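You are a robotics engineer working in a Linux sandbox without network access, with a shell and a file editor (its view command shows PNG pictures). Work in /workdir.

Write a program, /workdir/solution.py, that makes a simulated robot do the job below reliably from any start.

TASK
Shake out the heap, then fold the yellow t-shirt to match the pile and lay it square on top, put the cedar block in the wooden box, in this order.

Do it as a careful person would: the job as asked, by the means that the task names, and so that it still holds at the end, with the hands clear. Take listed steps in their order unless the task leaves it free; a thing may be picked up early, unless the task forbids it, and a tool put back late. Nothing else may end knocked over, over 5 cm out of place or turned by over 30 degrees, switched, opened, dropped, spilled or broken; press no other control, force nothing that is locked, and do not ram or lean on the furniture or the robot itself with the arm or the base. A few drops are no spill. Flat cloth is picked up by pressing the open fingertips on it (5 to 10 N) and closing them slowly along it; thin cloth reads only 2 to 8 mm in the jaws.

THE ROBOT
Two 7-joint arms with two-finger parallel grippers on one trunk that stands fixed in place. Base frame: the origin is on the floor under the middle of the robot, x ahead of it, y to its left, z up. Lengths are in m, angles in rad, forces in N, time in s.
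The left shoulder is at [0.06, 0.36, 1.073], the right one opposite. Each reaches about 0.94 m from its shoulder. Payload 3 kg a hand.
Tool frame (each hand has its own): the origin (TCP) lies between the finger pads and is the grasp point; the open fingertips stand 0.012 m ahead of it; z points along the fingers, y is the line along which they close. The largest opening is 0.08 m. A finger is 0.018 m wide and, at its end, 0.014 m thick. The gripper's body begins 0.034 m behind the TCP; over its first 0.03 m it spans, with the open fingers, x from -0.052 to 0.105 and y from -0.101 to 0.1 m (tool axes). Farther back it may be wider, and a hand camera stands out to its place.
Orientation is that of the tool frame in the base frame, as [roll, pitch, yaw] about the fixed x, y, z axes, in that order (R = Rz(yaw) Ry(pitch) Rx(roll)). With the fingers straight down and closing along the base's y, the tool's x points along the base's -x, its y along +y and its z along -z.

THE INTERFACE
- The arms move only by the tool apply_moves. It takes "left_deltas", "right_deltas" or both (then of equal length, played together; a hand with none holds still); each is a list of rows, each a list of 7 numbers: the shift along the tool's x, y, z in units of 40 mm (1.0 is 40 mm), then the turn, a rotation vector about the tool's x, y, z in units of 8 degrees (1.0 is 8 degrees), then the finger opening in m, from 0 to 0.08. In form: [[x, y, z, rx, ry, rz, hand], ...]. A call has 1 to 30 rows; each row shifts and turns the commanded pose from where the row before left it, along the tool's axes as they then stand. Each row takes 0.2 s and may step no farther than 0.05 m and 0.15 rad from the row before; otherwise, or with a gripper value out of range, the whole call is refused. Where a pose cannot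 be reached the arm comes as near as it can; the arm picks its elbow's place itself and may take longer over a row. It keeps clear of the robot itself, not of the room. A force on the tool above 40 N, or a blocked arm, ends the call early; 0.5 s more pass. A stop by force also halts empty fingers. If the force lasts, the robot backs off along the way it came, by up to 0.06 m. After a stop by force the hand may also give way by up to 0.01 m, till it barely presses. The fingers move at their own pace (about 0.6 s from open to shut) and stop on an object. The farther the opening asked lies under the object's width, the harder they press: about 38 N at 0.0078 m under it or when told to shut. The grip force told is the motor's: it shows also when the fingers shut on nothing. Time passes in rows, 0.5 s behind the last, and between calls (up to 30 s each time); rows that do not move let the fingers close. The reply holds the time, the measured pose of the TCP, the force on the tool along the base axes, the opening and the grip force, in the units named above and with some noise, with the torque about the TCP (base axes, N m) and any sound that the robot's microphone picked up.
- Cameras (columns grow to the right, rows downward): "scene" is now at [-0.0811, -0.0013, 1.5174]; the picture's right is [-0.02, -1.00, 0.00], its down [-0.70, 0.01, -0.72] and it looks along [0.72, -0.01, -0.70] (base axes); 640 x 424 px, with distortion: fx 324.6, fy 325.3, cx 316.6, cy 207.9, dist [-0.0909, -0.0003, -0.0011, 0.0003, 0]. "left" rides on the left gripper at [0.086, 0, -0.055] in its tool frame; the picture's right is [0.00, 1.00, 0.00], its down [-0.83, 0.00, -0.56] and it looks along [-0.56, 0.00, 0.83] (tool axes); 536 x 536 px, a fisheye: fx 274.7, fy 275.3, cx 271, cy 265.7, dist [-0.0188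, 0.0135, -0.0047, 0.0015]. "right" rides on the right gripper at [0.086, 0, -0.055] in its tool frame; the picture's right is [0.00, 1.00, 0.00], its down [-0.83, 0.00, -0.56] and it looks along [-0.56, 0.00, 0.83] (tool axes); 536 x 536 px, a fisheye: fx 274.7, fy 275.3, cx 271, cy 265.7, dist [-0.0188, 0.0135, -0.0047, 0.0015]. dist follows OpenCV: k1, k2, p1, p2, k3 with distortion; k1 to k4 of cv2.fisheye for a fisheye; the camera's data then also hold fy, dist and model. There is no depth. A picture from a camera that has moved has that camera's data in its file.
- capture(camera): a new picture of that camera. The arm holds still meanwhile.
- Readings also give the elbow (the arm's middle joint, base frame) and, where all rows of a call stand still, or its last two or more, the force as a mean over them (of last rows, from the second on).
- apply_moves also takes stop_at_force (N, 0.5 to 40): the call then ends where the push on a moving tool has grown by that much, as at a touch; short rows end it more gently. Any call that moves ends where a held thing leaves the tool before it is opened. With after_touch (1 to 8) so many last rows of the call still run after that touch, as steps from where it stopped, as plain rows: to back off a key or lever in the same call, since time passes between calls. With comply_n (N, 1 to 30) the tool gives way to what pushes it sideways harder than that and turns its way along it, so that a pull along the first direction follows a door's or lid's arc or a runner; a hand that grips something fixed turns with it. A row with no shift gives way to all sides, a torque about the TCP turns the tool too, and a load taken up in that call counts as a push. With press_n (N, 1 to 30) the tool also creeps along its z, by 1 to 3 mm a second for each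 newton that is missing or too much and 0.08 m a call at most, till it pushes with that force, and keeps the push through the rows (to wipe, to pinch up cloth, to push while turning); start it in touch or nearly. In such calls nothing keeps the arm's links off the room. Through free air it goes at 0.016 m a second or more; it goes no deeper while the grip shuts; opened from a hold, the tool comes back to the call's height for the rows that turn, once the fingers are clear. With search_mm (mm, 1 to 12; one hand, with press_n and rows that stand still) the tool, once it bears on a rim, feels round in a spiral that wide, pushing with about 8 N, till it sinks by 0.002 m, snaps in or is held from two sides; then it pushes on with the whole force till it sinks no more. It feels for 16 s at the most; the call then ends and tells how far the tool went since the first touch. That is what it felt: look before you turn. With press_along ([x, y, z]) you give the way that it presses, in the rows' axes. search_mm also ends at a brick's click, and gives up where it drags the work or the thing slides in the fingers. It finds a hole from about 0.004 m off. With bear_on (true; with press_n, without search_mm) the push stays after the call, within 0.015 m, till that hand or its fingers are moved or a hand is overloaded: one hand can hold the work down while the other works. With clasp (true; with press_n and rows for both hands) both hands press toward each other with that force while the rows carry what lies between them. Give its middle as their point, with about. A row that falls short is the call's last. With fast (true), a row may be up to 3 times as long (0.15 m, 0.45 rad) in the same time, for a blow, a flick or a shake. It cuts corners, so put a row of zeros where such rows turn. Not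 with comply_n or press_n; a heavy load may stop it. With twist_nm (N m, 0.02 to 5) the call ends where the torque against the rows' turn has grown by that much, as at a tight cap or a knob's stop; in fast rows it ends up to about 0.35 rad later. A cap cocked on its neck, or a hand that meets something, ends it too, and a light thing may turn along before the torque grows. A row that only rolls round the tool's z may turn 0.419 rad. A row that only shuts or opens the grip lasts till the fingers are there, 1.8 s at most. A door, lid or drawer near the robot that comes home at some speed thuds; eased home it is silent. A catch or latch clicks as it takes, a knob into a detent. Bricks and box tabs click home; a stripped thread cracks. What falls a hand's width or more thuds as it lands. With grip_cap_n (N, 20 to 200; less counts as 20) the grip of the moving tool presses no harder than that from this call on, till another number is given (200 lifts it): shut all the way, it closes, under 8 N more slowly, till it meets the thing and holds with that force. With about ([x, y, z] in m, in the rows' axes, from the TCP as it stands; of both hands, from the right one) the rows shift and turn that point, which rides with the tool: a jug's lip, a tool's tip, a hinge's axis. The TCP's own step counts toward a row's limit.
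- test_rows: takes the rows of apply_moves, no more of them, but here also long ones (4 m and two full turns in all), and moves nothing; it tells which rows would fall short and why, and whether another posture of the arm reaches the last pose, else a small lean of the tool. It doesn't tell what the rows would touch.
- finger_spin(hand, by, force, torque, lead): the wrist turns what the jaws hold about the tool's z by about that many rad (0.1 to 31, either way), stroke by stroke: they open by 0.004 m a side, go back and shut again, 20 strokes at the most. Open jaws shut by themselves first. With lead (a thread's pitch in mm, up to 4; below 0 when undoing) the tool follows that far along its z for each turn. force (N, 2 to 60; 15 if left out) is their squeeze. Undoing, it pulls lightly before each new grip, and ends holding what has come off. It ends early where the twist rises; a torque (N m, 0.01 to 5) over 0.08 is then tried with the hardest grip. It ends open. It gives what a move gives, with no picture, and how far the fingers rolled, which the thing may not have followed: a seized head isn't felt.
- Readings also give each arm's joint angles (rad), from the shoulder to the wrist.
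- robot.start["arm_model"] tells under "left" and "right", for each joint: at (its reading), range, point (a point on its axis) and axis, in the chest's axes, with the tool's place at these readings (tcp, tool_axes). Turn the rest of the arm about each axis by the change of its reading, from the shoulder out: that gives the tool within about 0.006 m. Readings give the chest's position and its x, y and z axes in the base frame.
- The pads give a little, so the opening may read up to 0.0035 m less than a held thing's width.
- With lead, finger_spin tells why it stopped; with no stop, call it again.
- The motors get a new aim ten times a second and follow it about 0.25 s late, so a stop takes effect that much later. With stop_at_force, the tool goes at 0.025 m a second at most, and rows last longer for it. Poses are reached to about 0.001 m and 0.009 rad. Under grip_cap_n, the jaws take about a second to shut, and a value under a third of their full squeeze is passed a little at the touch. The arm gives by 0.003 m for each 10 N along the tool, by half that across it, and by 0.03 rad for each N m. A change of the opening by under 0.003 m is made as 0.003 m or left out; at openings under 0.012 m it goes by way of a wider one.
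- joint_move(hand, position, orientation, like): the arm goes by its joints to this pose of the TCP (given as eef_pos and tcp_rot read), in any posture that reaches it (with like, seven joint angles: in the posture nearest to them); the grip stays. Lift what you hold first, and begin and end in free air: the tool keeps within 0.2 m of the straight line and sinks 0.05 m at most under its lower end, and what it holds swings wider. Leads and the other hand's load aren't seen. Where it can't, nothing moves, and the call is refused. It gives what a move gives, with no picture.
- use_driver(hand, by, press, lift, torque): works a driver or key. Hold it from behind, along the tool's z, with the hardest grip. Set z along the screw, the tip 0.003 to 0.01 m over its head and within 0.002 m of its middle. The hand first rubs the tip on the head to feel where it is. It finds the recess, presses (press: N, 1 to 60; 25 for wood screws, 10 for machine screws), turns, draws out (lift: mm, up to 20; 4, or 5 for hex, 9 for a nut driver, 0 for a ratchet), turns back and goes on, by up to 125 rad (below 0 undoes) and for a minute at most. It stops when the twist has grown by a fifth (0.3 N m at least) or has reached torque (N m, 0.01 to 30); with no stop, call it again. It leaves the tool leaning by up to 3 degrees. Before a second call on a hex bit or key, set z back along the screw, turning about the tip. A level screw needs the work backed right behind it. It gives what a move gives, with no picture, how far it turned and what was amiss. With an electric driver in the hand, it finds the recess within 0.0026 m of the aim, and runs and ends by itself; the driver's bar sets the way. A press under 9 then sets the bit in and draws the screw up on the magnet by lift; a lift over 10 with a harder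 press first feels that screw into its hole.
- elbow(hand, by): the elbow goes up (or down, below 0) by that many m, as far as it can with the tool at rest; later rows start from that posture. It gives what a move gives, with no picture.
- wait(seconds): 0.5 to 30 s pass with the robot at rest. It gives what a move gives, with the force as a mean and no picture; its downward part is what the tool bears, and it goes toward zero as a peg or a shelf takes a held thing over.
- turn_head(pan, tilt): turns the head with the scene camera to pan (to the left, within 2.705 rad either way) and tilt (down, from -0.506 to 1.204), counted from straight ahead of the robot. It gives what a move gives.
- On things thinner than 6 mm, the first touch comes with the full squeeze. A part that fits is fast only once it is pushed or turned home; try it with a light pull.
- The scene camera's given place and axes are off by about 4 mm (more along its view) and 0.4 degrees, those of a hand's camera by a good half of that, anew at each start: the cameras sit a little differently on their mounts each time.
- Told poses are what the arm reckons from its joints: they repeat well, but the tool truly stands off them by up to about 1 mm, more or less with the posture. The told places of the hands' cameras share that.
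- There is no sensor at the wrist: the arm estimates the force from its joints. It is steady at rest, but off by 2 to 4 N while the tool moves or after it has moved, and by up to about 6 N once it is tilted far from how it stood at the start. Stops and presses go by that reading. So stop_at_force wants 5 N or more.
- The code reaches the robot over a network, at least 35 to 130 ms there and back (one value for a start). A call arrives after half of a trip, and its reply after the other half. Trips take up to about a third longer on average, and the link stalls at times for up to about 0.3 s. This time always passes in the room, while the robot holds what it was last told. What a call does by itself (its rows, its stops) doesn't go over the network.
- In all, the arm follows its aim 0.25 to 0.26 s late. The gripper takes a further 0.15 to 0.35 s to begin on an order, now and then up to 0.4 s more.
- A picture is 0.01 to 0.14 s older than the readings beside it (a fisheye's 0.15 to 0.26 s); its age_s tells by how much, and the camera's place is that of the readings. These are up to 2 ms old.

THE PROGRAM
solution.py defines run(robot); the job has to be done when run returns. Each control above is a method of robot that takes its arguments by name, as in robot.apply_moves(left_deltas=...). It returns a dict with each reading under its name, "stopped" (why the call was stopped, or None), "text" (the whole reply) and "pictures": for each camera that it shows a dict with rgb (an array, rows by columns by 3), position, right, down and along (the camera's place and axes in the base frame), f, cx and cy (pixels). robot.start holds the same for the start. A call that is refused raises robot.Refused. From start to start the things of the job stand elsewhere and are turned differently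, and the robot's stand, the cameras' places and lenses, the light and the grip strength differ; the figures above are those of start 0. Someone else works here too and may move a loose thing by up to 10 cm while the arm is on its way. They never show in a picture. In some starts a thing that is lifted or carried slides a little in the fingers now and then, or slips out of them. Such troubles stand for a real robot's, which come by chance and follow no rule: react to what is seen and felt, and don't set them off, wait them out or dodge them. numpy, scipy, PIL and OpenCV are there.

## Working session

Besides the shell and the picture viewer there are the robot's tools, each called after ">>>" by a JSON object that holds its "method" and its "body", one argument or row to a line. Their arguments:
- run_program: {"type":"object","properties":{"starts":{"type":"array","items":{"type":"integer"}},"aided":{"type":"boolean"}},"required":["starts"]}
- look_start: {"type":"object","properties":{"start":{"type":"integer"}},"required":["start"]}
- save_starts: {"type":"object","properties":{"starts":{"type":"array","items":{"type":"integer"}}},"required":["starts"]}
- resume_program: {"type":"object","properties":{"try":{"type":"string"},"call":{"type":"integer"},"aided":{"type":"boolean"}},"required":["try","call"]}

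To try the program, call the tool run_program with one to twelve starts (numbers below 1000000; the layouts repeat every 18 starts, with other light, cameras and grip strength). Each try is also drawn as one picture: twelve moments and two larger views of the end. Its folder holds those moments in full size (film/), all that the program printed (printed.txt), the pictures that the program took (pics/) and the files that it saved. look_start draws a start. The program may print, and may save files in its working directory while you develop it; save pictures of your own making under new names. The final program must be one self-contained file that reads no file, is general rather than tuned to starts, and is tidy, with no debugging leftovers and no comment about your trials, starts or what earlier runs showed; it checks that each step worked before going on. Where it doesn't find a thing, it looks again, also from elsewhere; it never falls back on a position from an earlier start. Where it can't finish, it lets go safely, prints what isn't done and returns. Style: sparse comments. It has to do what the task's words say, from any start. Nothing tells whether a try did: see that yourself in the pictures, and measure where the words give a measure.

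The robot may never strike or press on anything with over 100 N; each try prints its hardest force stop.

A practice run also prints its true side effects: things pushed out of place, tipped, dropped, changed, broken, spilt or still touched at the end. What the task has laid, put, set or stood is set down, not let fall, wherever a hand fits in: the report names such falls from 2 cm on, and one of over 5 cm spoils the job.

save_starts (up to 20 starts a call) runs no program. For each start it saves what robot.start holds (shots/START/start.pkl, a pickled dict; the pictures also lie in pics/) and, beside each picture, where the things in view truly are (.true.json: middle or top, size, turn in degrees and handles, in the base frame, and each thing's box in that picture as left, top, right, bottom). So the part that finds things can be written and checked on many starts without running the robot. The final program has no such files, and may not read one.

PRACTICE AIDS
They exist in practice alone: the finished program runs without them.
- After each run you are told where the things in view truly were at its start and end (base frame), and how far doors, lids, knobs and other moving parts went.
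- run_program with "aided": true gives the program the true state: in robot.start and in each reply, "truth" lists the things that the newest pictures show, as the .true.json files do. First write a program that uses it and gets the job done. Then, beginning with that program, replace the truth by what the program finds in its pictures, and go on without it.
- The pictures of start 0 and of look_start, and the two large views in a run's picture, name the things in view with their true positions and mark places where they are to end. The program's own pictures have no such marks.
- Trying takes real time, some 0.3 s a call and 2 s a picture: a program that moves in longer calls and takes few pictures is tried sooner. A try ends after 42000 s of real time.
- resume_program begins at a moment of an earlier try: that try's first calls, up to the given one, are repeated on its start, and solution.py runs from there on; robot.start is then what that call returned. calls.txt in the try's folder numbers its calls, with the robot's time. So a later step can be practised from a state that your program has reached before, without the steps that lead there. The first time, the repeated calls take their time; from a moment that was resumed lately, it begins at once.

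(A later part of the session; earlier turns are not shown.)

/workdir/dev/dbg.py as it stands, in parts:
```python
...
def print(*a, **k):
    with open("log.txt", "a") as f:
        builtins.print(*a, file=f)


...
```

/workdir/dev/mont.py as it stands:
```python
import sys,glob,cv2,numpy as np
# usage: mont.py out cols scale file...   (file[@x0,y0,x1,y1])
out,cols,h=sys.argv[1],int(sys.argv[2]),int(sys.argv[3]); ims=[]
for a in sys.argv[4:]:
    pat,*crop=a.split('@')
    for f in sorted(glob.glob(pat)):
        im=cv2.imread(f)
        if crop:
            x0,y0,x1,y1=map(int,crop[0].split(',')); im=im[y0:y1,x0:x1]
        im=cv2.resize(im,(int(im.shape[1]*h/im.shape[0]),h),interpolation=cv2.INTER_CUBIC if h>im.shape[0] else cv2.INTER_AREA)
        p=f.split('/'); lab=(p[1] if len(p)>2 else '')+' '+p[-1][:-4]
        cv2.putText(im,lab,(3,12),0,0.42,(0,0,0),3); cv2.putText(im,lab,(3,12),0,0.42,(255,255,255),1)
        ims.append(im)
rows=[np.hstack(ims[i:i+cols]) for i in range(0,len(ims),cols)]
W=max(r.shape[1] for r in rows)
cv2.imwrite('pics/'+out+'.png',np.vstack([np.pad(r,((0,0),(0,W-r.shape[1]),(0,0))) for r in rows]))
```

>>> {"method": "run_program", "body": {
  "starts": [18,19,20,21,23,24,25,26,28,30,31,35],
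  "aided": true
}}

```text
start 18: the program ran to its end; ended at 128 s after 71 calls; force stops 0; side effects: none; picture: runs/015_start18/film.png
truly, at the start (base frame, m): yellow t-shirt middle [0.699, 0.277, 0.762], its own corners (two of the hem, then the upper outer ends) [[0.695, 0.356, 0.731], [0.704, 0.284, 0.731], [0.601, 0.228, 0.731], [0.776, 0.332, 0.731]], the middle of its top edge [0.677, 0.193, 0.735], 20% lying open; cedar block middle [0.63, -0.443, 0.74], turned -76.0 degrees; wooden box top [0.72, -0.215, 0.735], turned -94.0 degrees; folded green t-shirt middle [0.716, -0.181, 0.766], turned -92.0 degrees; folded blue t-shirt middle [0.726, -0.192, 0.745], turned -95.0 degrees; wooden box middle [0.72, -0.215, 0.75], turned -94.0 degrees
truly, at the end (base frame, m): yellow t-shirt middle [0.7, -0.161, 0.787], its own corners (two of the hem, then the upper outer ends) [[0.79, -0.227, 0.786], [0.798, -0.093, 0.795], [0.722, -0.012, 0.731], [0.694, -0.11, 0.809]], the middle of its top edge [0.812, -0.239, 0.78], 29% lying open; cedar block middle [0.687, -0.316, 0.745], turned -4.0 degrees; wooden box top [0.72, -0.215, 0.735], turned -94.0 degrees; folded green t-shirt middle [0.716, -0.181, 0.766], turned -92.0 degrees; folded blue t-shirt middle [0.726, -0.192, 0.745], turned -95.0 degrees; wooden box middle [0.72, -0.215, 0.75], turned -94.0 degrees; pink basket middle [0.763, 0.581, 0.772], turned 14.0 degrees

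start 19: the program ran to its end; ended at 122 s after 71 calls; force stops 0; side effects: none; picture: runs/015_start19/film.png
truly, at the start (base frame, m): yellow t-shirt middle [0.799, 0.177, 0.762], its own corners (two of the hem, then the upper outer ends) [[0.795, 0.256, 0.731], [0.804, 0.184, 0.731], [0.701, 0.128, 0.731], [0.876, 0.232, 0.731]], the middle of its top edge [0.777, 0.093, 0.735], 20% lying open; cedar block middle [0.712, -0.528, 0.74], turned -97.0 degrees; folded green t-shirt middle [0.818, -0.277, 0.766], turned -89.0 degrees
truly, at the end (base frame, m): yellow t-shirt middle [0.804, -0.259, 0.786], its own corners (two of the hem, then the upper outer ends) [[0.882, -0.238, 0.778], [0.89, -0.255, 0.78], [0.82, -0.173, 0.772], [0.813, -0.125, 0.731]], the middle of its top edge [0.918, -0.305, 0.779], 29% lying open; cedar block middle [0.804, -0.418, 0.745], turned 0.0 degrees; wooden box top [0.825, -0.31, 0.735], turned -90.0 degrees; folded green t-shirt middle [0.818, -0.277, 0.766], turned -89.0 degrees; folded blue t-shirt middle [0.829, -0.284, 0.745], turned -91.0 degrees; wooden box middle [0.825, -0.31, 0.75], turned -90.0 degrees; pink basket middle [0.873, 0.497, 0.772], turned 8.0 degrees

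start 20: the program ran to its end; ended at 42 s after 25 calls; force stops 0; side effects: none; picture: runs/015_start20/film.png
truly, at the start (base frame, m): yellow t-shirt middle [0.731, 0.183, 0.762], its own corners (two of the hem, then the upper outer ends) [[0.735, 0.104, 0.731], [0.726, 0.176, 0.731], [0.829, 0.232, 0.731], [0.654, 0.128, 0.731]], the middle of its top edge [0.753, 0.267, 0.735], 21% lying open; cedar block middle [0.67, -0.542, 0.74], turned -70.0 degrees; wooden box top [0.775, -0.31, 0.735], turned -90.0 degrees; folded green t-shirt middle [0.768, -0.277, 0.766], turned -89.0 degrees; wooden box middle [0.775, -0.31, 0.75], turned -90.0 degrees; folded blue t-shirt middle [0.779, -0.284, 0.745], turned -91.0 degrees
truly, at the end (base frame, m): yellow t-shirt middle [0.797, 0.082, 0.739], its own corners (two of the hem, then the upper outer ends) [[0.875, -0.155, 0.732], [0.75, 0.05, 0.731], [0.805, 0.238, 0.735], [0.598, -0.026, 0.735]], the middle of its top edge [0.692, 0.216, 0.732], 62% lying open; cedar block middle [0.67, -0.542, 0.74], turned -70.0 degrees; wooden box top [0.775, -0.31, 0.735], turned -90.0 degrees; folded green t-shirt middle [0.768, -0.277, 0.766], turned -89.0 degrees; folded blue t-shirt middle [0.779, -0.284, 0.745], turned -91.0 degrees; wooden box middle [0.775, -0.31, 0.75], turned -90.0 degrees

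start 21: the program ran to its end; ended at 111 s after 66 calls; force stops 0; side effects: none; picture: runs/015_start21/film.png
truly, at the start (base frame, m): yellow t-shirt middle [0.699, 0.177, 0.762], its own corners (two of the hem, then the upper outer ends) [[0.695, 0.256, 0.731], [0.704, 0.184, 0.731], [0.601, 0.128, 0.731], [0.776, 0.232, 0.731]], the middle of its top edge [0.677, 0.093, 0.735], 20% lying open; cedar block middle [0.59, -0.517, 0.74], turned -92.0 degrees; wooden box top [0.719, -0.307, 0.735], turned -84.0 degrees; folded green t-shirt middle [0.709, -0.274, 0.766], turned -82.0 degrees; folded blue t-shirt middle [0.722, -0.276, 0.745], turned -85.0 degrees; wooden box middle [0.719, -0.307, 0.75], turned -84.0 degrees
truly, at the end (base frame, m): yellow t-shirt middle [0.704, -0.248, 0.787], its own corners (two of the hem, then the upper outer ends) [[0.761, -0.157, 0.777], [0.801, -0.188, 0.796], [0.73, -0.116, 0.736], [0.698, -0.227, 0.822]], the middle of its top edge [0.829, -0.309, 0.796], 27% lying open; cedar block middle [0.614, -0.588, 0.74], turned -89.0 degrees; wooden box top [0.719, -0.307, 0.735], turned -84.0 degrees; wooden box middle [0.719, -0.307, 0.75], turned -84.0 degrees; folded blue t-shirt middle [0.722, -0.276, 0.745], turned -85.0 degrees; folded green t-shirt middle [0.709, -0.274, 0.766], turned -82.0 degrees; pink basket middle [0.776, 0.505, 0.772], turned -2.0 degrees

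start 23: the program ran to its end; ended at 126 s after 71 calls; force stops 0; side effects: none; picture: runs/015_start23/film.png
truly, at the start (base frame, m): yellow t-shirt middle [0.731, 0.233, 0.762], its own corners (two of the hem, then the upper outer ends) [[0.735, 0.154, 0.731], [0.726, 0.226, 0.731], [0.829, 0.282, 0.731], [0.654, 0.178, 0.731]], the middle of its top edge [0.753, 0.317, 0.735], 21% lying open; cedar block middle [0.676, -0.468, 0.74], turned -72.0 degrees; wooden box top [0.775, -0.259, 0.735], turned -90.0 degrees; folded green t-shirt middle [0.768, -0.225, 0.766], turned -89.0 degrees; folded blue t-shirt middle [0.779, -0.233, 0.745], turned -92.0 degrees; wooden box middle [0.775, -0.259, 0.75], turned -90.0 degrees
truly, at the end (base frame, m): yellow t-shirt middle [0.751, -0.205, 0.79], its own corners (two of the hem, then the upper outer ends) [[0.842, -0.164, 0.778], [0.839, -0.217, 0.78], [0.777, -0.142, 0.777], [0.748, -0.145, 0.795]], the middle of its top edge [0.862, -0.225, 0.778], 28% lying open; cedar block middle [0.676, -0.468, 0.74], turned -72.0 degrees; wooden box top [0.775, -0.259, 0.735], turned -90.0 degrees; folded green t-shirt middle [0.768, -0.225, 0.766], turned -89.0 degrees; folded blue t-shirt middle [0.779, -0.233, 0.745], turned -92.0 degrees; wooden box middle [0.775, -0.259, 0.75], turned -90.0 degrees; pink basket middle [0.796, 0.532, 0.772], turned -1.0 degrees

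start 24: the program ran to its end; ended at 121 s after 66 calls; force stops 0; side effects: none; picture: runs/015_start24/film.png
truly, at the start (base frame, m): yellow t-shirt middle [0.681, 0.133, 0.762], its own corners (two of the hem, then the upper outer ends) [[0.685, 0.054, 0.731], [0.676, 0.126, 0.731], [0.779, 0.182, 0.731], [0.604, 0.078, 0.731]], the middle of its top edge [0.703, 0.217, 0.735], 21% lying open; cedar block middle [0.611, -0.578, 0.74], turned -91.0 degrees; wooden box top [0.708, -0.361, 0.735], turned -94.0 degrees; folded green t-shirt middle [0.704, -0.328, 0.766], turned -92.0 degrees; wooden box middle [0.708, -0.361, 0.75], turned -94.0 degrees; folded blue t-shirt middle [0.714, -0.339, 0.745], turned -95.0 degrees
truly, at the end (base frame, m): yellow t-shirt middle [0.695, -0.3, 0.787], its own corners (two of the hem, then the upper outer ends) [[0.787, -0.25, 0.778], [0.797, -0.331, 0.784], [0.738, -0.242, 0.778], [0.682, -0.158, 0.734]], the middle of its top edge [0.804, -0.32, 0.782], 30% lying open; cedar block middle [0.568, -0.546, 0.74], turned -95.0 degrees; wooden box top [0.708, -0.361, 0.735], turned -94.0 degrees; wooden box middle [0.708, -0.361, 0.75], turned -94.0 degrees; folded blue t-shirt middle [0.714, -0.339, 0.745], turned -95.0 degrees; folded green t-shirt middle [0.704, -0.328, 0.766], turned -92.0 degrees; pink basket middle [0.743, 0.43, 0.772], turned 0.0 degrees

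start 25: the program ran to its end; ended at 162 s after 95 calls; force stops 0; side effects: none; picture: runs/015_start25/film.png
truly, at the start (base frame, m): yellow t-shirt middle [0.681, 0.183, 0.762], its own corners (two of the hem, then the upper outer ends) [[0.685, 0.104, 0.731], [0.676, 0.176, 0.731], [0.779, 0.232, 0.731], [0.604, 0.128, 0.731]], the middle of its top edge [0.703, 0.267, 0.735], 21% lying open; cedar block middle [0.623, -0.519, 0.74], turned -79.0 degrees; wooden box top [0.741, -0.306, 0.735], turned -85.0 degrees; folded green t-shirt middle [0.732, -0.273, 0.766], turned -84.0 degrees; folded blue t-shirt middle [0.745, -0.276, 0.745], turned -86.0 degrees; wooden box middle [0.741, -0.306, 0.75], turned -85.0 degrees; pink basket middle [0.728, 0.477, 0.772], turned 7.0 degrees
truly, at the end (base frame, m): yellow t-shirt middle [0.725, -0.255, 0.787], its own corners (two of the hem, then the upper outer ends) [[0.772, -0.238, 0.782], [0.836, -0.289, 0.786], [0.741, -0.176, 0.776], [0.692, -0.123, 0.731]], the middle of its top edge [0.849, -0.281, 0.777], 31% lying open; cedar block middle [0.731, -0.417, 0.745], turned 5.0 degrees; wooden box top [0.741, -0.306, 0.735], turned -85.0 degrees; folded green t-shirt middle [0.732, -0.273, 0.766], turned -84.0 degrees; pink basket middle [0.729, 0.484, 0.772], turned 6.0 degrees; folded blue t-shirt middle [0.745, -0.276, 0.745], turned -86.0 degrees; wooden box middle [0.741, -0.306, 0.75], turned -85.0 degrees

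start 26: the program ran to its end; ended at 127 s after 71 calls; force stops 0; side effects: none; picture: runs/015_start26/film.png
truly, at the start (base frame, m): yellow t-shirt middle [0.699, 0.177, 0.762], its own corners (two of the hem, then the upper outer ends) [[0.695, 0.256, 0.731], [0.704, 0.184, 0.731], [0.601, 0.128, 0.731], [0.776, 0.232, 0.731]], the middle of its top edge [0.677, 0.093, 0.735], 20% lying open; cedar block middle [0.596, -0.544, 0.74], turned -96.0 degrees; wooden box top [0.722, -0.309, 0.735], turned -87.0 degrees; folded green t-shirt middle [0.713, -0.276, 0.766], turned -86.0 degrees; folded blue t-shirt middle [0.727, -0.281, 0.745], turned -88.0 degrees; wooden box middle [0.722, -0.309, 0.75], turned -87.0 degrees
truly, at the end (base frame, m): yellow t-shirt middle [0.699, -0.255, 0.789], its own corners (two of the hem, then the upper outer ends) [[0.765, -0.213, 0.785], [0.797, -0.272, 0.779], [0.731, -0.195, 0.778], [0.681, -0.158, 0.781]], the middle of its top edge [0.809, -0.263, 0.778], 29% lying open; cedar block middle [0.702, -0.415, 0.745], turned 4.0 degrees; wooden box top [0.722, -0.309, 0.735], turned -87.0 degrees; folded green t-shirt middle [0.713, -0.276, 0.766], turned -86.0 degrees; folded blue t-shirt middle [0.727, -0.281, 0.745], turned -88.0 degrees; wooden box middle [0.722, -0.309, 0.75], turned -87.0 degrees; pink basket middle [0.761, 0.472, 0.772], turned 13.0 degrees

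start 28: the program ran to its end; ended at 167 s after 95 calls; force stops 0; side effects: kb tee is still touched; picture: runs/015_start28/film.png
truly, at the start (base frame, m): yellow t-shirt middle [0.699, 0.077, 0.762], its own corners (two of the hem, then the upper outer ends) [[0.695, 0.156, 0.731], [0.704, 0.084, 0.731], [0.601, 0.028, 0.731], [0.776, 0.132, 0.731]], the middle of its top edge [0.677, -0.007, 0.735], 20% lying open; cedar block middle [0.591, -0.577, 0.74], turned -109.0 degrees; wooden box top [0.798, -0.409, 0.735], turned -97.0 degrees; folded green t-shirt middle [0.795, -0.375, 0.766], turned -96.0 degrees; folded blue t-shirt middle [0.805, -0.389, 0.745], turned -98.0 degrees; wooden box middle [0.798, -0.409, 0.75], turned -97.0 degrees
truly, at the end (base frame, m): yellow t-shirt middle [0.579, -0.231, 0.912], its own corners (two of the hem, then the upper outer ends) [[0.606, -0.263, 1.105], [0.552, -0.297, 1.013], [0.555, -0.172, 0.757], [0.558, -0.24, 0.818]], the middle of its top edge [0.636, -0.26, 0.788], 12% lying open; cedar block middle [0.591, -0.577, 0.74], turned -109.0 degrees; wooden box top [0.798, -0.409, 0.735], turned -97.0 degrees

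start 30: the program ran to its end; ended at 142 s after 83 calls; force stops 0; side effects: none; picture: runs/015_start30/film.png
truly, at the start (base frame, m): yellow t-shirt middle [0.749, 0.277, 0.762], its own corners (two of the hem, then the upper outer ends) [[0.745, 0.356, 0.731], [0.754, 0.284, 0.731], [0.651, 0.228, 0.731], [0.826, 0.332, 0.731]], the middle of its top edge [0.727, 0.193, 0.735], 20% lying open; cedar block middle [0.637, -0.421, 0.74], turned -99.0 degrees; wooden box top [0.782, -0.205, 0.735], turned -88.0 degrees; folded green t-shirt middle [0.774, -0.172, 0.766], turned -87.0 degrees; wooden box middle [0.782, -0.205, 0.75], turned -88.0 degrees; folded blue t-shirt middle [0.787, -0.178, 0.745], turned -89.0 degrees
truly, at the end (base frame, m): yellow t-shirt middle [0.763, -0.153, 0.789], its own corners (two of the hem, then the upper outer ends) [[0.831, -0.122, 0.778], [0.855, -0.172, 0.786], [0.779, -0.079, 0.777], [0.774, -0.058, 0.809]], the middle of its top edge [0.871, -0.188, 0.778], 29% lying open; cedar block middle [0.764, -0.313, 0.745], turned 2.0 degrees; wooden box top [0.782, -0.205, 0.735], turned -88.0 degrees; folded green t-shirt middle [0.774, -0.172, 0.766], turned -87.0 degrees; folded blue t-shirt middle [0.787, -0.178, 0.745], turned -89.0 degrees; wooden box middle [0.782, -0.205, 0.75], turned -88.0 degrees; pink basket middle [0.83, 0.589, 0.772], turned -9.0 degrees

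start 31: the program ran to its end; ended at 119 s after 59 calls; force stops 0; side effects: none; picture: runs/015_start31/film.png
truly, at the start (base frame, m): yellow t-shirt middle [0.699, 0.177, 0.762], its own corners (two of the hem, then the upper outer ends) [[0.695, 0.256, 0.731], [0.704, 0.184, 0.731], [0.601, 0.128, 0.731], [0.776, 0.232, 0.731]], the middle of its top edge [0.677, 0.093, 0.735], 20% lying open; cedar block middle [0.626, -0.543, 0.74], turned -63.0 degrees; wooden box top [0.746, -0.308, 0.735], turned -86.0 degrees; folded green t-shirt middle [0.737, -0.275, 0.766], turned -85.0 degrees; folded blue t-shirt middle [0.751, -0.279, 0.745], turned -88.0 degrees; wooden box middle [0.746, -0.308, 0.75], turned -86.0 degrees
truly, at the end (base frame, m): yellow t-shirt middle [0.725, -0.259, 0.791], its own corners (two of the hem, then the upper outer ends) [[0.796, -0.191, 0.792], [0.823, -0.265, 0.786], [0.756, -0.177, 0.775], [0.726, -0.18, 0.791]], the middle of its top edge [0.842, -0.276, 0.783], 27% lying open; cedar block middle [0.626, -0.543, 0.74], turned -63.0 degrees; wooden box top [0.746, -0.308, 0.735], turned -86.0 degrees; folded green t-shirt middle [0.737, -0.275, 0.766], turned -85.0 degrees; pink basket middle [0.733, 0.466, 0.772], turned 3.0 degrees; folded blue t-shirt middle [0.751, -0.279, 0.745], turned -88.0 degrees; wooden box middle [0.746, -0.308, 0.75], turned -86.0 degrees

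start 35: the program ran to its end; ended at 146 s after 83 calls; force stops 0; side effects: none; picture: runs/015_start35/film.png
truly, at the start (base frame, m): yellow t-shirt middle [0.681, 0.183, 0.762], its own corners (two of the hem, then the upper outer ends) [[0.685, 0.104, 0.731], [0.676, 0.176, 0.731], [0.779, 0.232, 0.731], [0.604, 0.128, 0.731]], the middle of its top edge [0.703, 0.267, 0.735], 21% lying open; cedar block middle [0.626, -0.54, 0.74], turned -64.0 degrees; wooden box top [0.71, -0.308, 0.735], turned -86.0 degrees; folded green t-shirt middle [0.701, -0.276, 0.766], turned -85.0 degrees; wooden box middle [0.71, -0.308, 0.75], turned -86.0 degrees; folded blue t-shirt middle [0.715, -0.28, 0.745], turned -88.0 degrees
truly, at the end (base frame, m): yellow t-shirt middle [0.694, -0.258, 0.792], its own corners (two of the hem, then the upper outer ends) [[0.744, -0.205, 0.784], [0.772, -0.257, 0.796], [0.732, -0.176, 0.776], [0.674, -0.234, 0.783]], the middle of its top edge [0.803, -0.273, 0.778], 26% lying open; cedar block middle [0.694, -0.412, 0.745], turned 4.0 degrees; wooden box top [0.71, -0.308, 0.735], turned -86.0 degrees; folded green t-shirt middle [0.701, -0.276, 0.766], turned -85.0 degrees; folded blue t-shirt middle [0.715, -0.28, 0.745], turned -88.0 degrees; wooden box middle [0.71, -0.308, 0.75], turned -86.0 degrees; pink basket middle [0.736, 0.485, 0.772], turned -2.0 degrees
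```

```bash
cd /workdir; python3 dev/mont.py m1 4 400 'runs/015_start*/v_*misfit_right.png@70,0,470,330'; python3 dev/mont.py m2 4 300 'runs/015_start*/v_*fold_side_left.png@80,60,480,330';  python3 dev/mont.py m3 4 300 'runs/015_start*/v_*turn_onto_pile_left.png@80,60,480,330'; for d in runs/015*; do echo $d; grep -v "#" $d/log.txt | grep -E "^(tip|curtain|hem|hh|half|flap|placed|FAILED)" | cut -c1-170; done
```

```text
runs/015_start18
tip [0.586 0.188 0.908] span 0.421
curtain 0.290 0.308
hem {'left': array([0.614, 0.332]), 'right': array([0.606, 0.022])} 0.3101032086257738
hh 0.418 0.260 0.0044
half near 0.598 len 0.214 width 0.324 middle 0.162 out -0.182 0.216
flap near 0.598 len 0.212 fold -0.102 tip 0.212
placed [ 0.014 -0.028  0.005  0.047] [0.225 0.199] 3.0
runs/015_start19
tip [0.72  0.081 0.908] span 0.419
curtain 0.282 0.304
hem {'left': array([0.719, 0.249]), 'right': array([ 0.709, -0.057])} 0.3061633550900567
hh 0.414 0.268 0.0044
half near 0.673 len 0.220 width 0.318 middle 0.066 out -0.189 0.223
flap near 0.673 len 0.218 fold -0.091 tip 0.219
placed [ 0.012 -0.014 -0.001  0.028] [0.221 0.192] -2.5
runs/015_start20
tip [0.722 0.044 0.913] span 0.420
curtain 0.278 0.252
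hem {'left': array([0.648, 0.177]), 'right': array([ 0.598, -0.039])} 0.22171152428324534
FAILED the hem does not lie straight
runs/015_start21
tip [0.59  0.093 0.917] span 0.411
curtain 0.282 0.308
hem {'left': array([0.605, 0.259]), 'right': array([ 0.603, -0.047])} 0.30600653587791254
hh 0.418 0.308 0.0045
half near 0.573 len 0.218 width 0.322 middle 0.084 out -0.177 0.221
flap near 0.575 len 0.216 fold -0.105 tip 0.223
placed [-0.012 -0.031  0.012  0.039] [0.209 0.187] 1.5
FAILED the block was missed
runs/015_start23
tip [0.716 0.1   0.908] span 0.422
curtain 0.298 0.232
tip [0.694 0.125 0.913] span 0.419
curtain 0.298 0.312
hem {'left': array([0.653, 0.31 ]), 'right': array([ 0.637, -0.006])} 0.3164048040090418
hh 0.410 0.304 0.0043
half near 0.639 len 0.214 width 0.320 middle 0.120 out -0.198 0.206
flap near 0.639 len 0.214 fold -0.078 tip 0.202
placed [ 0.013 -0.017 -0.011  0.026] [0.216 0.192] -1.0
runs/015_start24
tip [0.599 0.069 0.917] span 0.410
curtain 0.274 0.308
hem {'left': array([0.604, 0.183]), 'right': array([ 0.618, -0.127])} 0.3103159680068046
hh 0.422 0.268 0.0047
half near 0.598 len 0.214 width 0.322 middle 0.016 out -0.197 0.201
flap near 0.598 len 0.212 fold -0.075 tip 0.203
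placed [-0.006 -0.021  0.005  0.041] [0.211 0.198] -2.0
FAILED the block was missed
runs/015_start25
tip [0.627 0.04  0.912] span 0.417
curtain 0.286 0.236
tip [0.607 0.062 0.922] span 0.410
curtain 0.290 0.312
hem {'left': array([0.598, 0.255]), 'right': array([ 0.57 , -0.057])} 0.31325389063824916
hh 0.426 0.272 0.0038
half near 0.564 len 0.232 width 0.317 middle 0.080 out -0.198 0.212
flap near 0.566 len 0.226 fold -0.086 tip 0.208
placed [-0.011 -0.013  0.009  0.01 ] [0.208 0.176] 2.5
runs/015_start26
tip [0.595 0.059 0.907] span 0.422
curtain 0.290 0.308
hem {'left': array([0.607, 0.246]), 'right': array([ 0.589, -0.064])} 0.31052214091752006
hh 0.434 0.320 0.0048
half near 0.573 len 0.218 width 0.326 middle 0.063 out -0.197 0.231
flap near 0.573 len 0.218 fold -0.078 tip 0.227
placed [-0.    -0.013 -0.004  0.038] [0.2   0.199] -1.0
runs/015_start28
tip [ 0.602 -0.043  0.917] span 0.411
curtain 0.214 0.160
tip [ 0.59  -0.027  0.912] span 0.420
curtain 0.162 0.148
tip [0.657 0.011 0.957] span 0.380
curtain 0.186 0.148
tip [ 0.612 -0.119  0.952] span 0.385
curtain 0.118 0.276
tip [ 0.619 -0.028  0.862] span 0.469
curtain 0.214 0.260
tip [0.564 0.032 0.887] span 0.448
curtain 0.318 0.184
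tip [ 0.637 -0.063  0.892] span 0.439
curtain 0.258 0.196
FAILED the shirt did not hang open
runs/015_start30
tip [0.751 0.172 0.892] span 0.442
curtain 0.290 0.244
tip [0.717 0.208 0.917] span 0.416
curtain 0.334 0.304
hem {'left': array([0.677, 0.392]), 'right': array([0.615, 0.086])} 0.3122178726466507
hh 0.426 0.252 0.0042
half near 0.625 len 0.222 width 0.322 middle 0.183 out -0.197 0.209
flap near 0.625 len 0.218 fold -0.083 tip 0.207
placed [ 0.005 -0.014  0.003  0.03 ] [0.212 0.192] -3.0
runs/015_start31
tip [0.597 0.074 0.917] span 0.410
curtain 0.270 0.304
hem {'left': array([0.607, 0.228]), 'right': array([ 0.607, -0.082])} 0.3100000000000003
hh 0.430 0.244 0.0045
half near 0.585 len 0.220 width 0.320 middle 0.064 out -0.220 0.210
flap near 0.585 len 0.218 fold -0.098 tip 0.208
placed [ 0.001 -0.011  0.007  0.018] [0.211 0.183] 1.0
runs/015_start35
tip [0.667 0.059 0.892] span 0.438
curtain 0.290 0.244
tip [0.643 0.098 0.897] span 0.434
curtain 0.302 0.312
hem {'left': array([0.599, 0.259]), 'right': array([ 0.571, -0.055])} 0.31524593573906734
hh 0.378 0.312 0.0035
half near 0.565 len 0.224 width 0.324 middle 0.071 out -0.226 0.198
flap near 0.563 len 0.222 fold -0.094 tip 0.196
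placed [-0.005 -0.014  0.003  0.016] [0.204 0.181] 2.5
```

View /workdir/pics/m1.png

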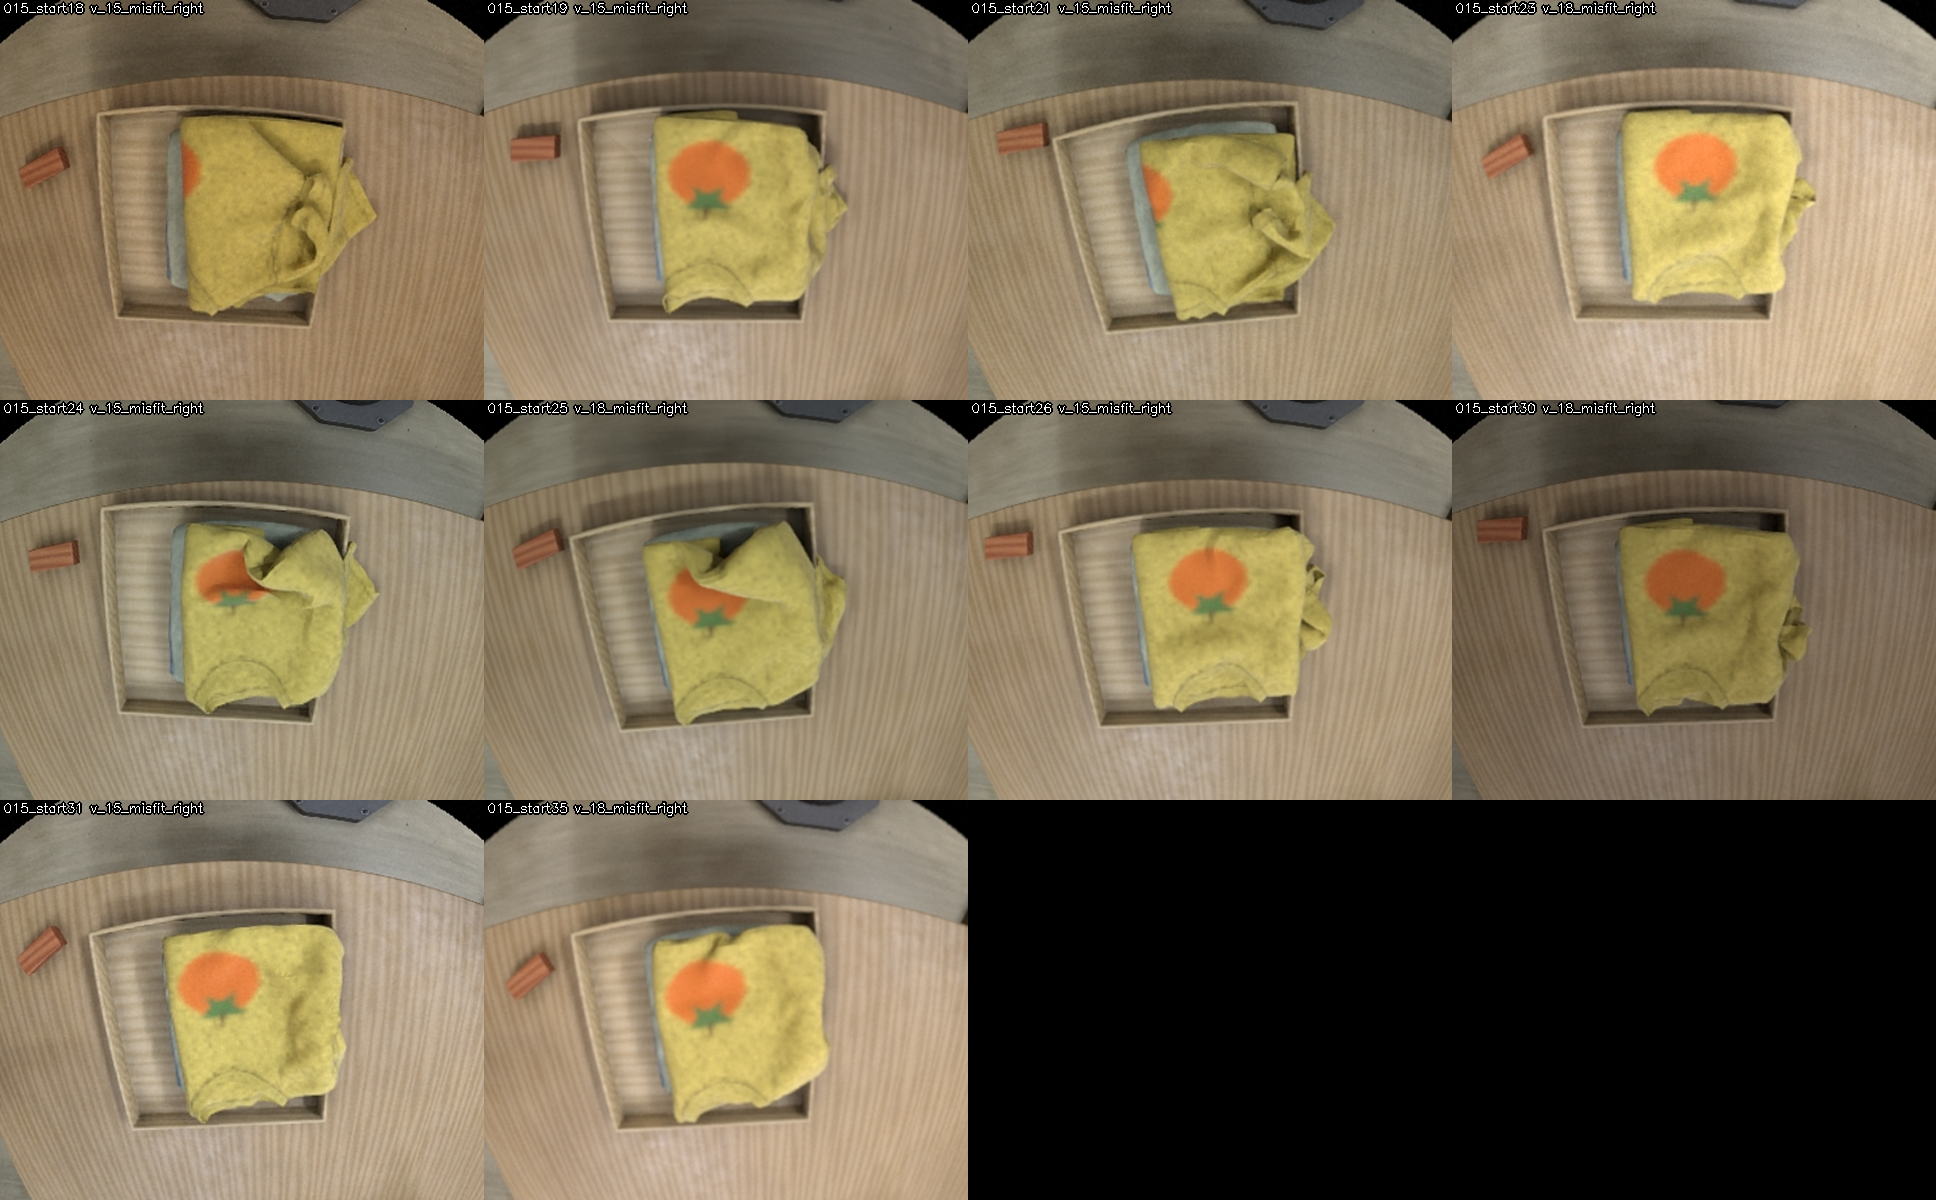

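View /workdir/pics/m2.png

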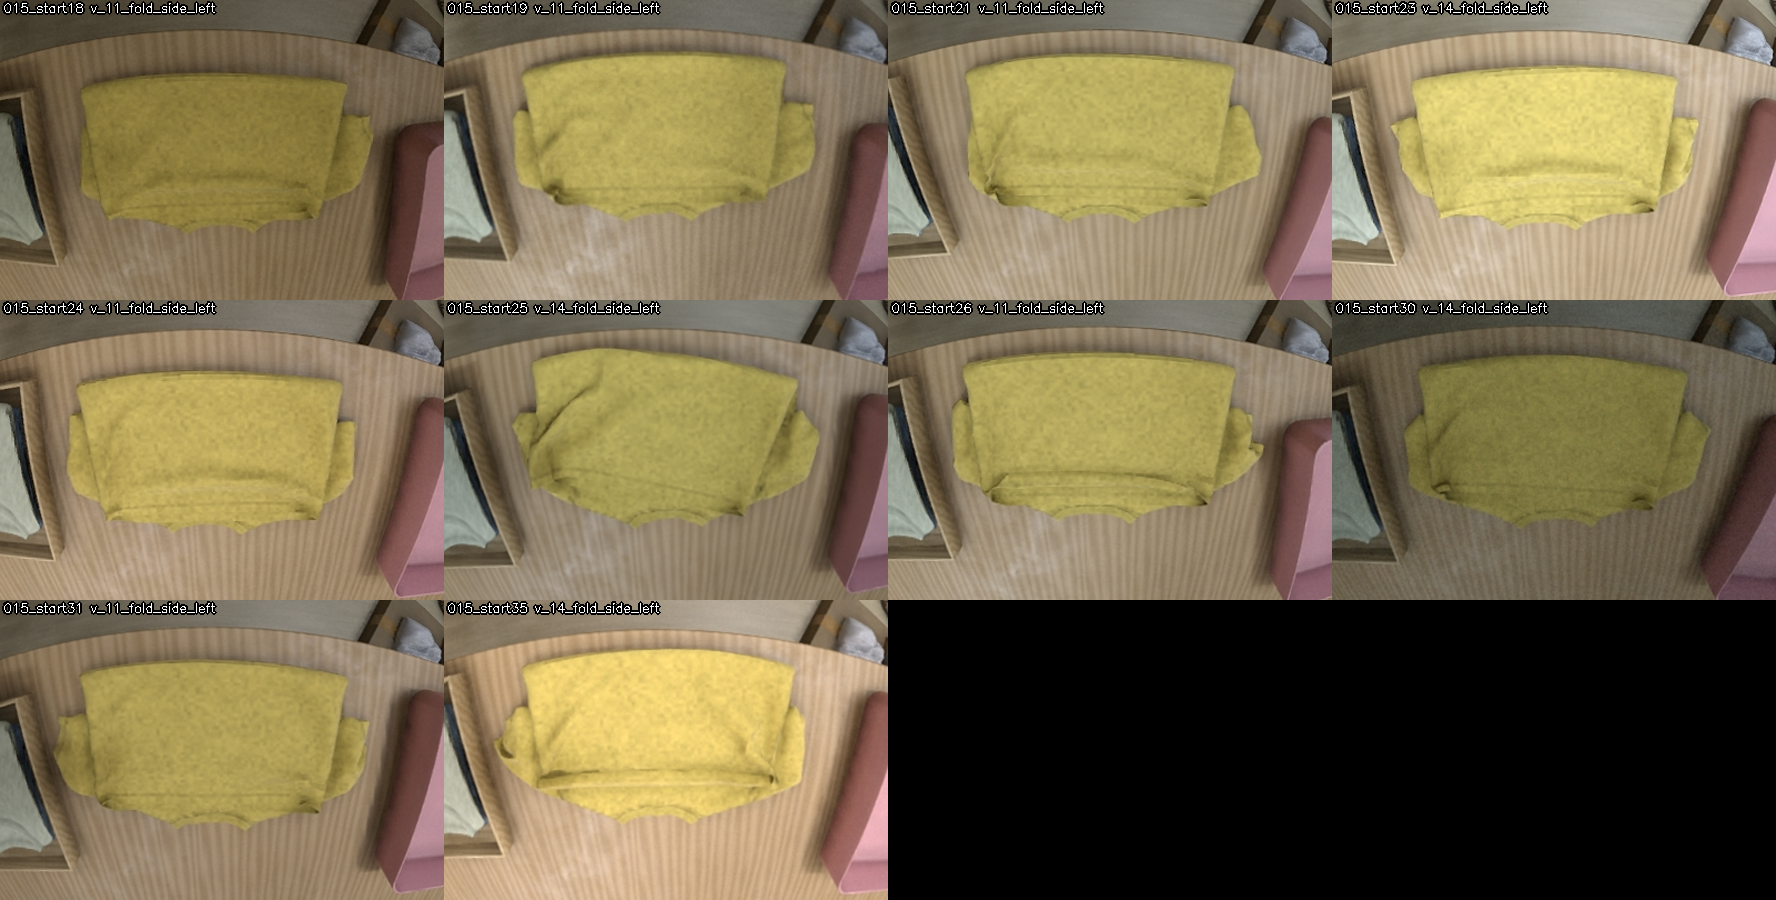

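View /workdir/pics/m3.png

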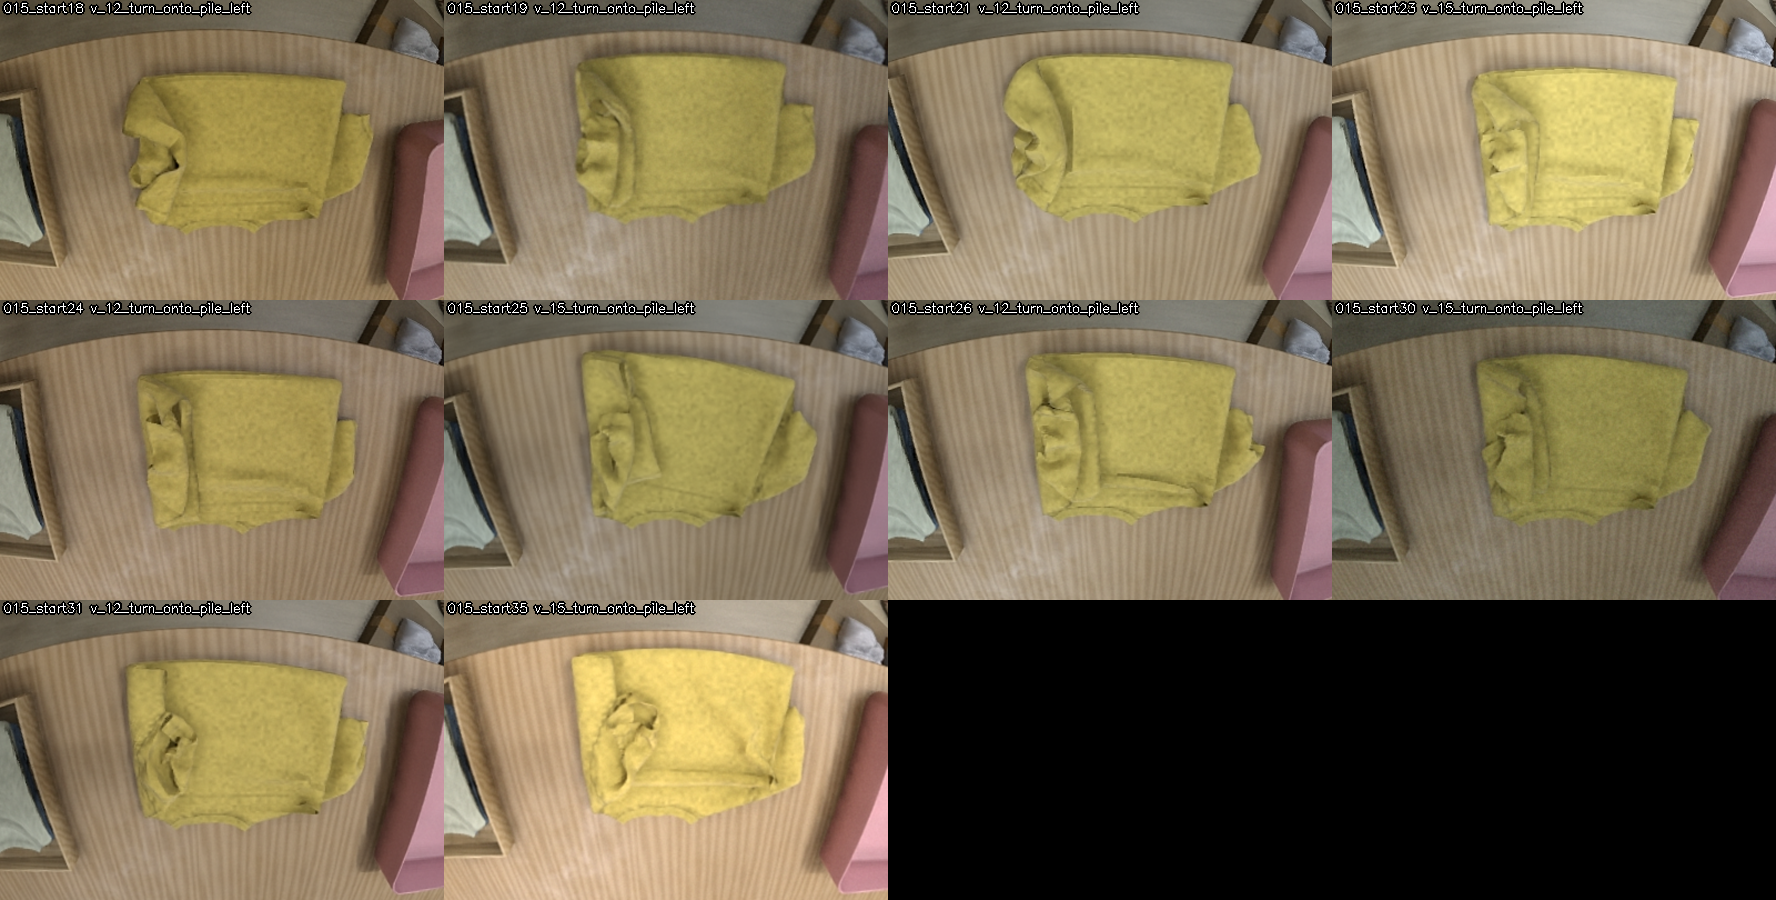

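```bash
cd /workdir
cat > dev/an.py <<'E'
import sys,glob,ast,re,numpy as np
np.set_printoptions(precision=3,suppress=True,linewidth=200)
for d in sorted(glob.glob(f'/workdir/runs/{sys.argv[1]}_start*')):
    L=open(d+'/log.txt').read().split('\n'); out=[]
    for i,l in enumerate(L):
        if '_hang_scene' in l and '{' in l:
            oc=np.array(ast.literal_eval(l[l.index('{'):])['own_corners']); o=np.argsort(oc[:,2])[:2]; s,h=max(o),min(o)
            v=oc[s]-oc[h]; tip=np.array(re.findall(r'-?[\d.]+',[x for x in L[i:] if x.startswith('tip')][0])[:3],float)
            out.append('top%d low(%d,%d) head %4.0f d %.3f dz %.3f tip-s %s'%(np.argmax(oc[:,2]),s,h,np.degrees(np.arctan2(v[1],v[0]))%360,np.hypot(*v[:2]),v[2],tip-oc[s]))
    w=[re.findall(r'w=([\d.]+)',l) for l in L if l.startswith(('pinched','took'))]
    print(d[-7:],' '.join('%.1f/%.1f'%(float(a)*1e3,float(b)*1e3) for a,b in w).replace('80.0','-').replace('80.1','-')); print('    '+'\n    '.join(out[:3]))
E
python3 dev/an.py 015; for n in 21 23 24 31; do echo == $n; sed -n '/^placed/,$p' runs/015_start$n/log.txt | grep -v "#" | sed 's/l p=.*r p=/r p=/; s/np.float64//g; s/array//g' | cut -c1-210; done; grep -h "^cuff\|^touched" runs/015_start{18,20,28}/log.txt | sed 's/np.float[0-9]*//g; s/array//g'| cut -c1-120
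```

```text
start18 3.8/- 3.8/4.6 3.5/3.5 -/4.3 -/5.5
    top2 low(3,0) head  188 d 0.092 dz 0.005 tip-s [ 0.007 -0.012  0.02 ]
start19 3.0/79.9 3.0/5.0 5.0/4.0 79.9/4.3 79.9/8.9
    top2 low(3,0) head  213 d 0.075 dz -0.001 tip-s [ 0.015 -0.011  0.021]
start20 3.6/- 2.7/3.6
    top2 low(3,0) head   99 d 0.066 dz 0.001 tip-s [ 0.01  -0.048  0.022]
start21 3.1/- 3.0/5.8 3.4/3.4 -/4.1 -/7.3
    top2 low(3,0) head  192 d 0.082 dz 0.004 tip-s [-0.003 -0.025  0.029]
start23 3.9/- 3.9/13.3 3.5/19.9 5.5/3.5 -/5.9 -/9.4
    top2 low(3,0) head  125 d 0.085 dz 0.005 tip-s [ 0.046 -0.061  0.016]
    top2 low(3,0) head  260 d 0.070 dz 0.017 tip-s [-0.007  0.01   0.02 ]
start24 3.7/79.9 3.4/2.7 4.8/5.4 79.9/4.4 79.9/10.5
    top2 low(3,0) head  160 d 0.085 dz 0.003 tip-s [-0.005 -0.012  0.029]
start25 4.3/- 3.7/7.7 3.2/46.0 3.5/2.5 79.8/4.0 79.8/9.5
    top2 low(3,0) head   68 d 0.079 dz 0.012 tip-s [-0.029 -0.058  0.01 ]
    top2 low(3,0) head  249 d 0.079 dz 0.016 tip-s [-0.017 -0.006  0.025]
start26 2.9/- 2.7/3.9 3.1/3.1 79.6/3.9 79.6/9.4
    top2 low(3,0) head  214 d 0.101 dz 0.000 tip-s [ 0.01  -0.012  0.025]
start28 3.4/- 3.2/3.4 3.2/36.3 2.3/4.8 2.3/4.8 2.3/24.2 2.3/1.8 3.2/1.8
    top2 low(3,0) head  202 d 0.096 dz 0.001 tip-s [ 0.016 -0.014  0.034]
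    top2 low(3,0) head    5 d 0.048 dz 0.002 tip-s [-0.031 -0.001  0.039]
    top0 low(2,1) head   34 d 0.079 dz -0.179 tip-s [0.002 0.011 0.029]
start30 5.1/- 4.8/2.9 4.2/2.4 3.3/2.4 -/3.5 -/9.2
    top2 low(3,0) head  121 d 0.091 dz 0.007 tip-s [ 0.064 -0.038  0.004]
    top2 low(3,0) head  294 d 0.086 dz 0.015 tip-s [0.008 0.016 0.027]
start31 3.6/- 3.6/14.8 3.4/4.5 79.8/2.8 79.8/8.7
    top2 low(3,0) head  195 d 0.090 dz 0.004 tip-s [ 0.009 -0.017  0.024]
start35 4.5/- 4.0/3.5 3.8/12.8 3.5/4.2 -/2.4 -/7.7
    top2 low(3,0) head  120 d 0.088 dz 0.006 tip-s [ 0.047 -0.054  0.005]
    top2 low(3,0) head  258 d 0.075 dz 0.016 tip-s [0.008 0.032 0.012]
== 21
placed [-0.012 -0.031  0.012  0.039] [0.209 0.187] 1.5
block (([ 0.588, -0.517]), (0.0), ([0.033, 0.07 ]))
block (([ 0.589, -0.519]), (0.0), ([0.031, 0.07 ]))
block grip real=3188 t=109.9 r p=[0.589, -0.519, 0.749] w=0.0000 F=[0.1, -2.3, -1.2] stop= None
FAILED the block was missed
end real=3193 t=111.1 r p=[0.589, -0.519, 0.749] w=0.0794 F=[0.9, -1.9, 0.4] stop= None
== 23
placed [ 0.013 -0.017 -0.011  0.026] [0.216 0.192] -1.0
block (([ 0.715, -0.201]), (18.5), ([0.057, 0.078]))
end real=3652 t=125.8 r p=[0.569, -0.207, 1.07] w=0.0796 F=[1.7, 3.2, 0.2] stop= None
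== 24
placed [-0.006 -0.021  0.005  0.041] [0.211 0.198] -2.0
block (([ 0.608, -0.576]), (-2.5), ([0.034, 0.07 ]))
block (([ 0.61 , -0.578]), (0.0), ([0.031, 0.07 ]))
block grip real=3518 t=119.3 r p=[0.61, -0.578, 0.749] w=0.0000 F=[-0.6, -0.5, 0.7] stop= None
FAILED the block was missed
end real=3525 t=120.6 r p=[0.61, -0.578, 0.749] w=0.0799 F=[0.2, 0.2, 0.5] stop= None
== 31
placed [ 0.001 -0.011  0.007  0.018] [0.211 0.183] 1.0
block (([ 0.7  , -0.283]), (14.0), ([0.054, 0.086]))
end real=3471 t=119.1 r p=[0.521, -0.265, 1.07] w=0.0801 F=[0.0, -1.1, -2.4] stop= None
cuff ((0.82607126), ([0.618, 0.196]), (52.0))
cuff ((0.9381213), ([0.614, 0.192]), (48.0))
touched real=255 t=11.5 l p=[0.632, 0.21, 0.75] w=0.0499 F=[1.4, 0.8, 1.9] r p=[0.52, -0.168, 1.076] w=0.0800 F=[0.5, 0.
cuff ((0.9704746), ([0.826, 0.257]), (-132.0))
cuff ((0.9501449), ([0.816, 0.269]), (-132.0))
touched real=253 t=11.4 l p=[0.799, 0.25, 0.75] w=0.0501 F=[0.3, -1.2, 3.2] r p=[0.572, -0.27, 1.074] w=0.0800 F=[-0.5, 
cuff ((0.88518894), ([ 0.615, -0.007]), (48.0))
cuff ((0.8395558), ([ 0.617, -0.007]), (48.0))
touched real=155 t=11.5 l p=[0.636, 0.012, 0.755] w=0.0499 F=[-1.8, 0.1, 3.7] r p=[0.517, -0.36, 1.066] w=0.0800 F=[0.8,
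```

```bash
cd /workdir; python3 dev/mont.py m1 8 300 'runs/015_start28/v_0[5-9]*scene.png@160,0,440,330' 'runs/015_start28/v_1[0-6]*scene.png@160,0,440,330' 'runs/015_start2[0135]/v_05*scene.png@160,0,440,330' 'runs/015_start2[0135]/v_07*scene.png@160,0,440,330'  'runs/015_start3[05]/v_*fold_in_half_scene.png@160,0,440,330' 'runs/015_start2[56]/v_*fold_in_half_scene.png@160,0,440,330'
```

```text
(no output)
```

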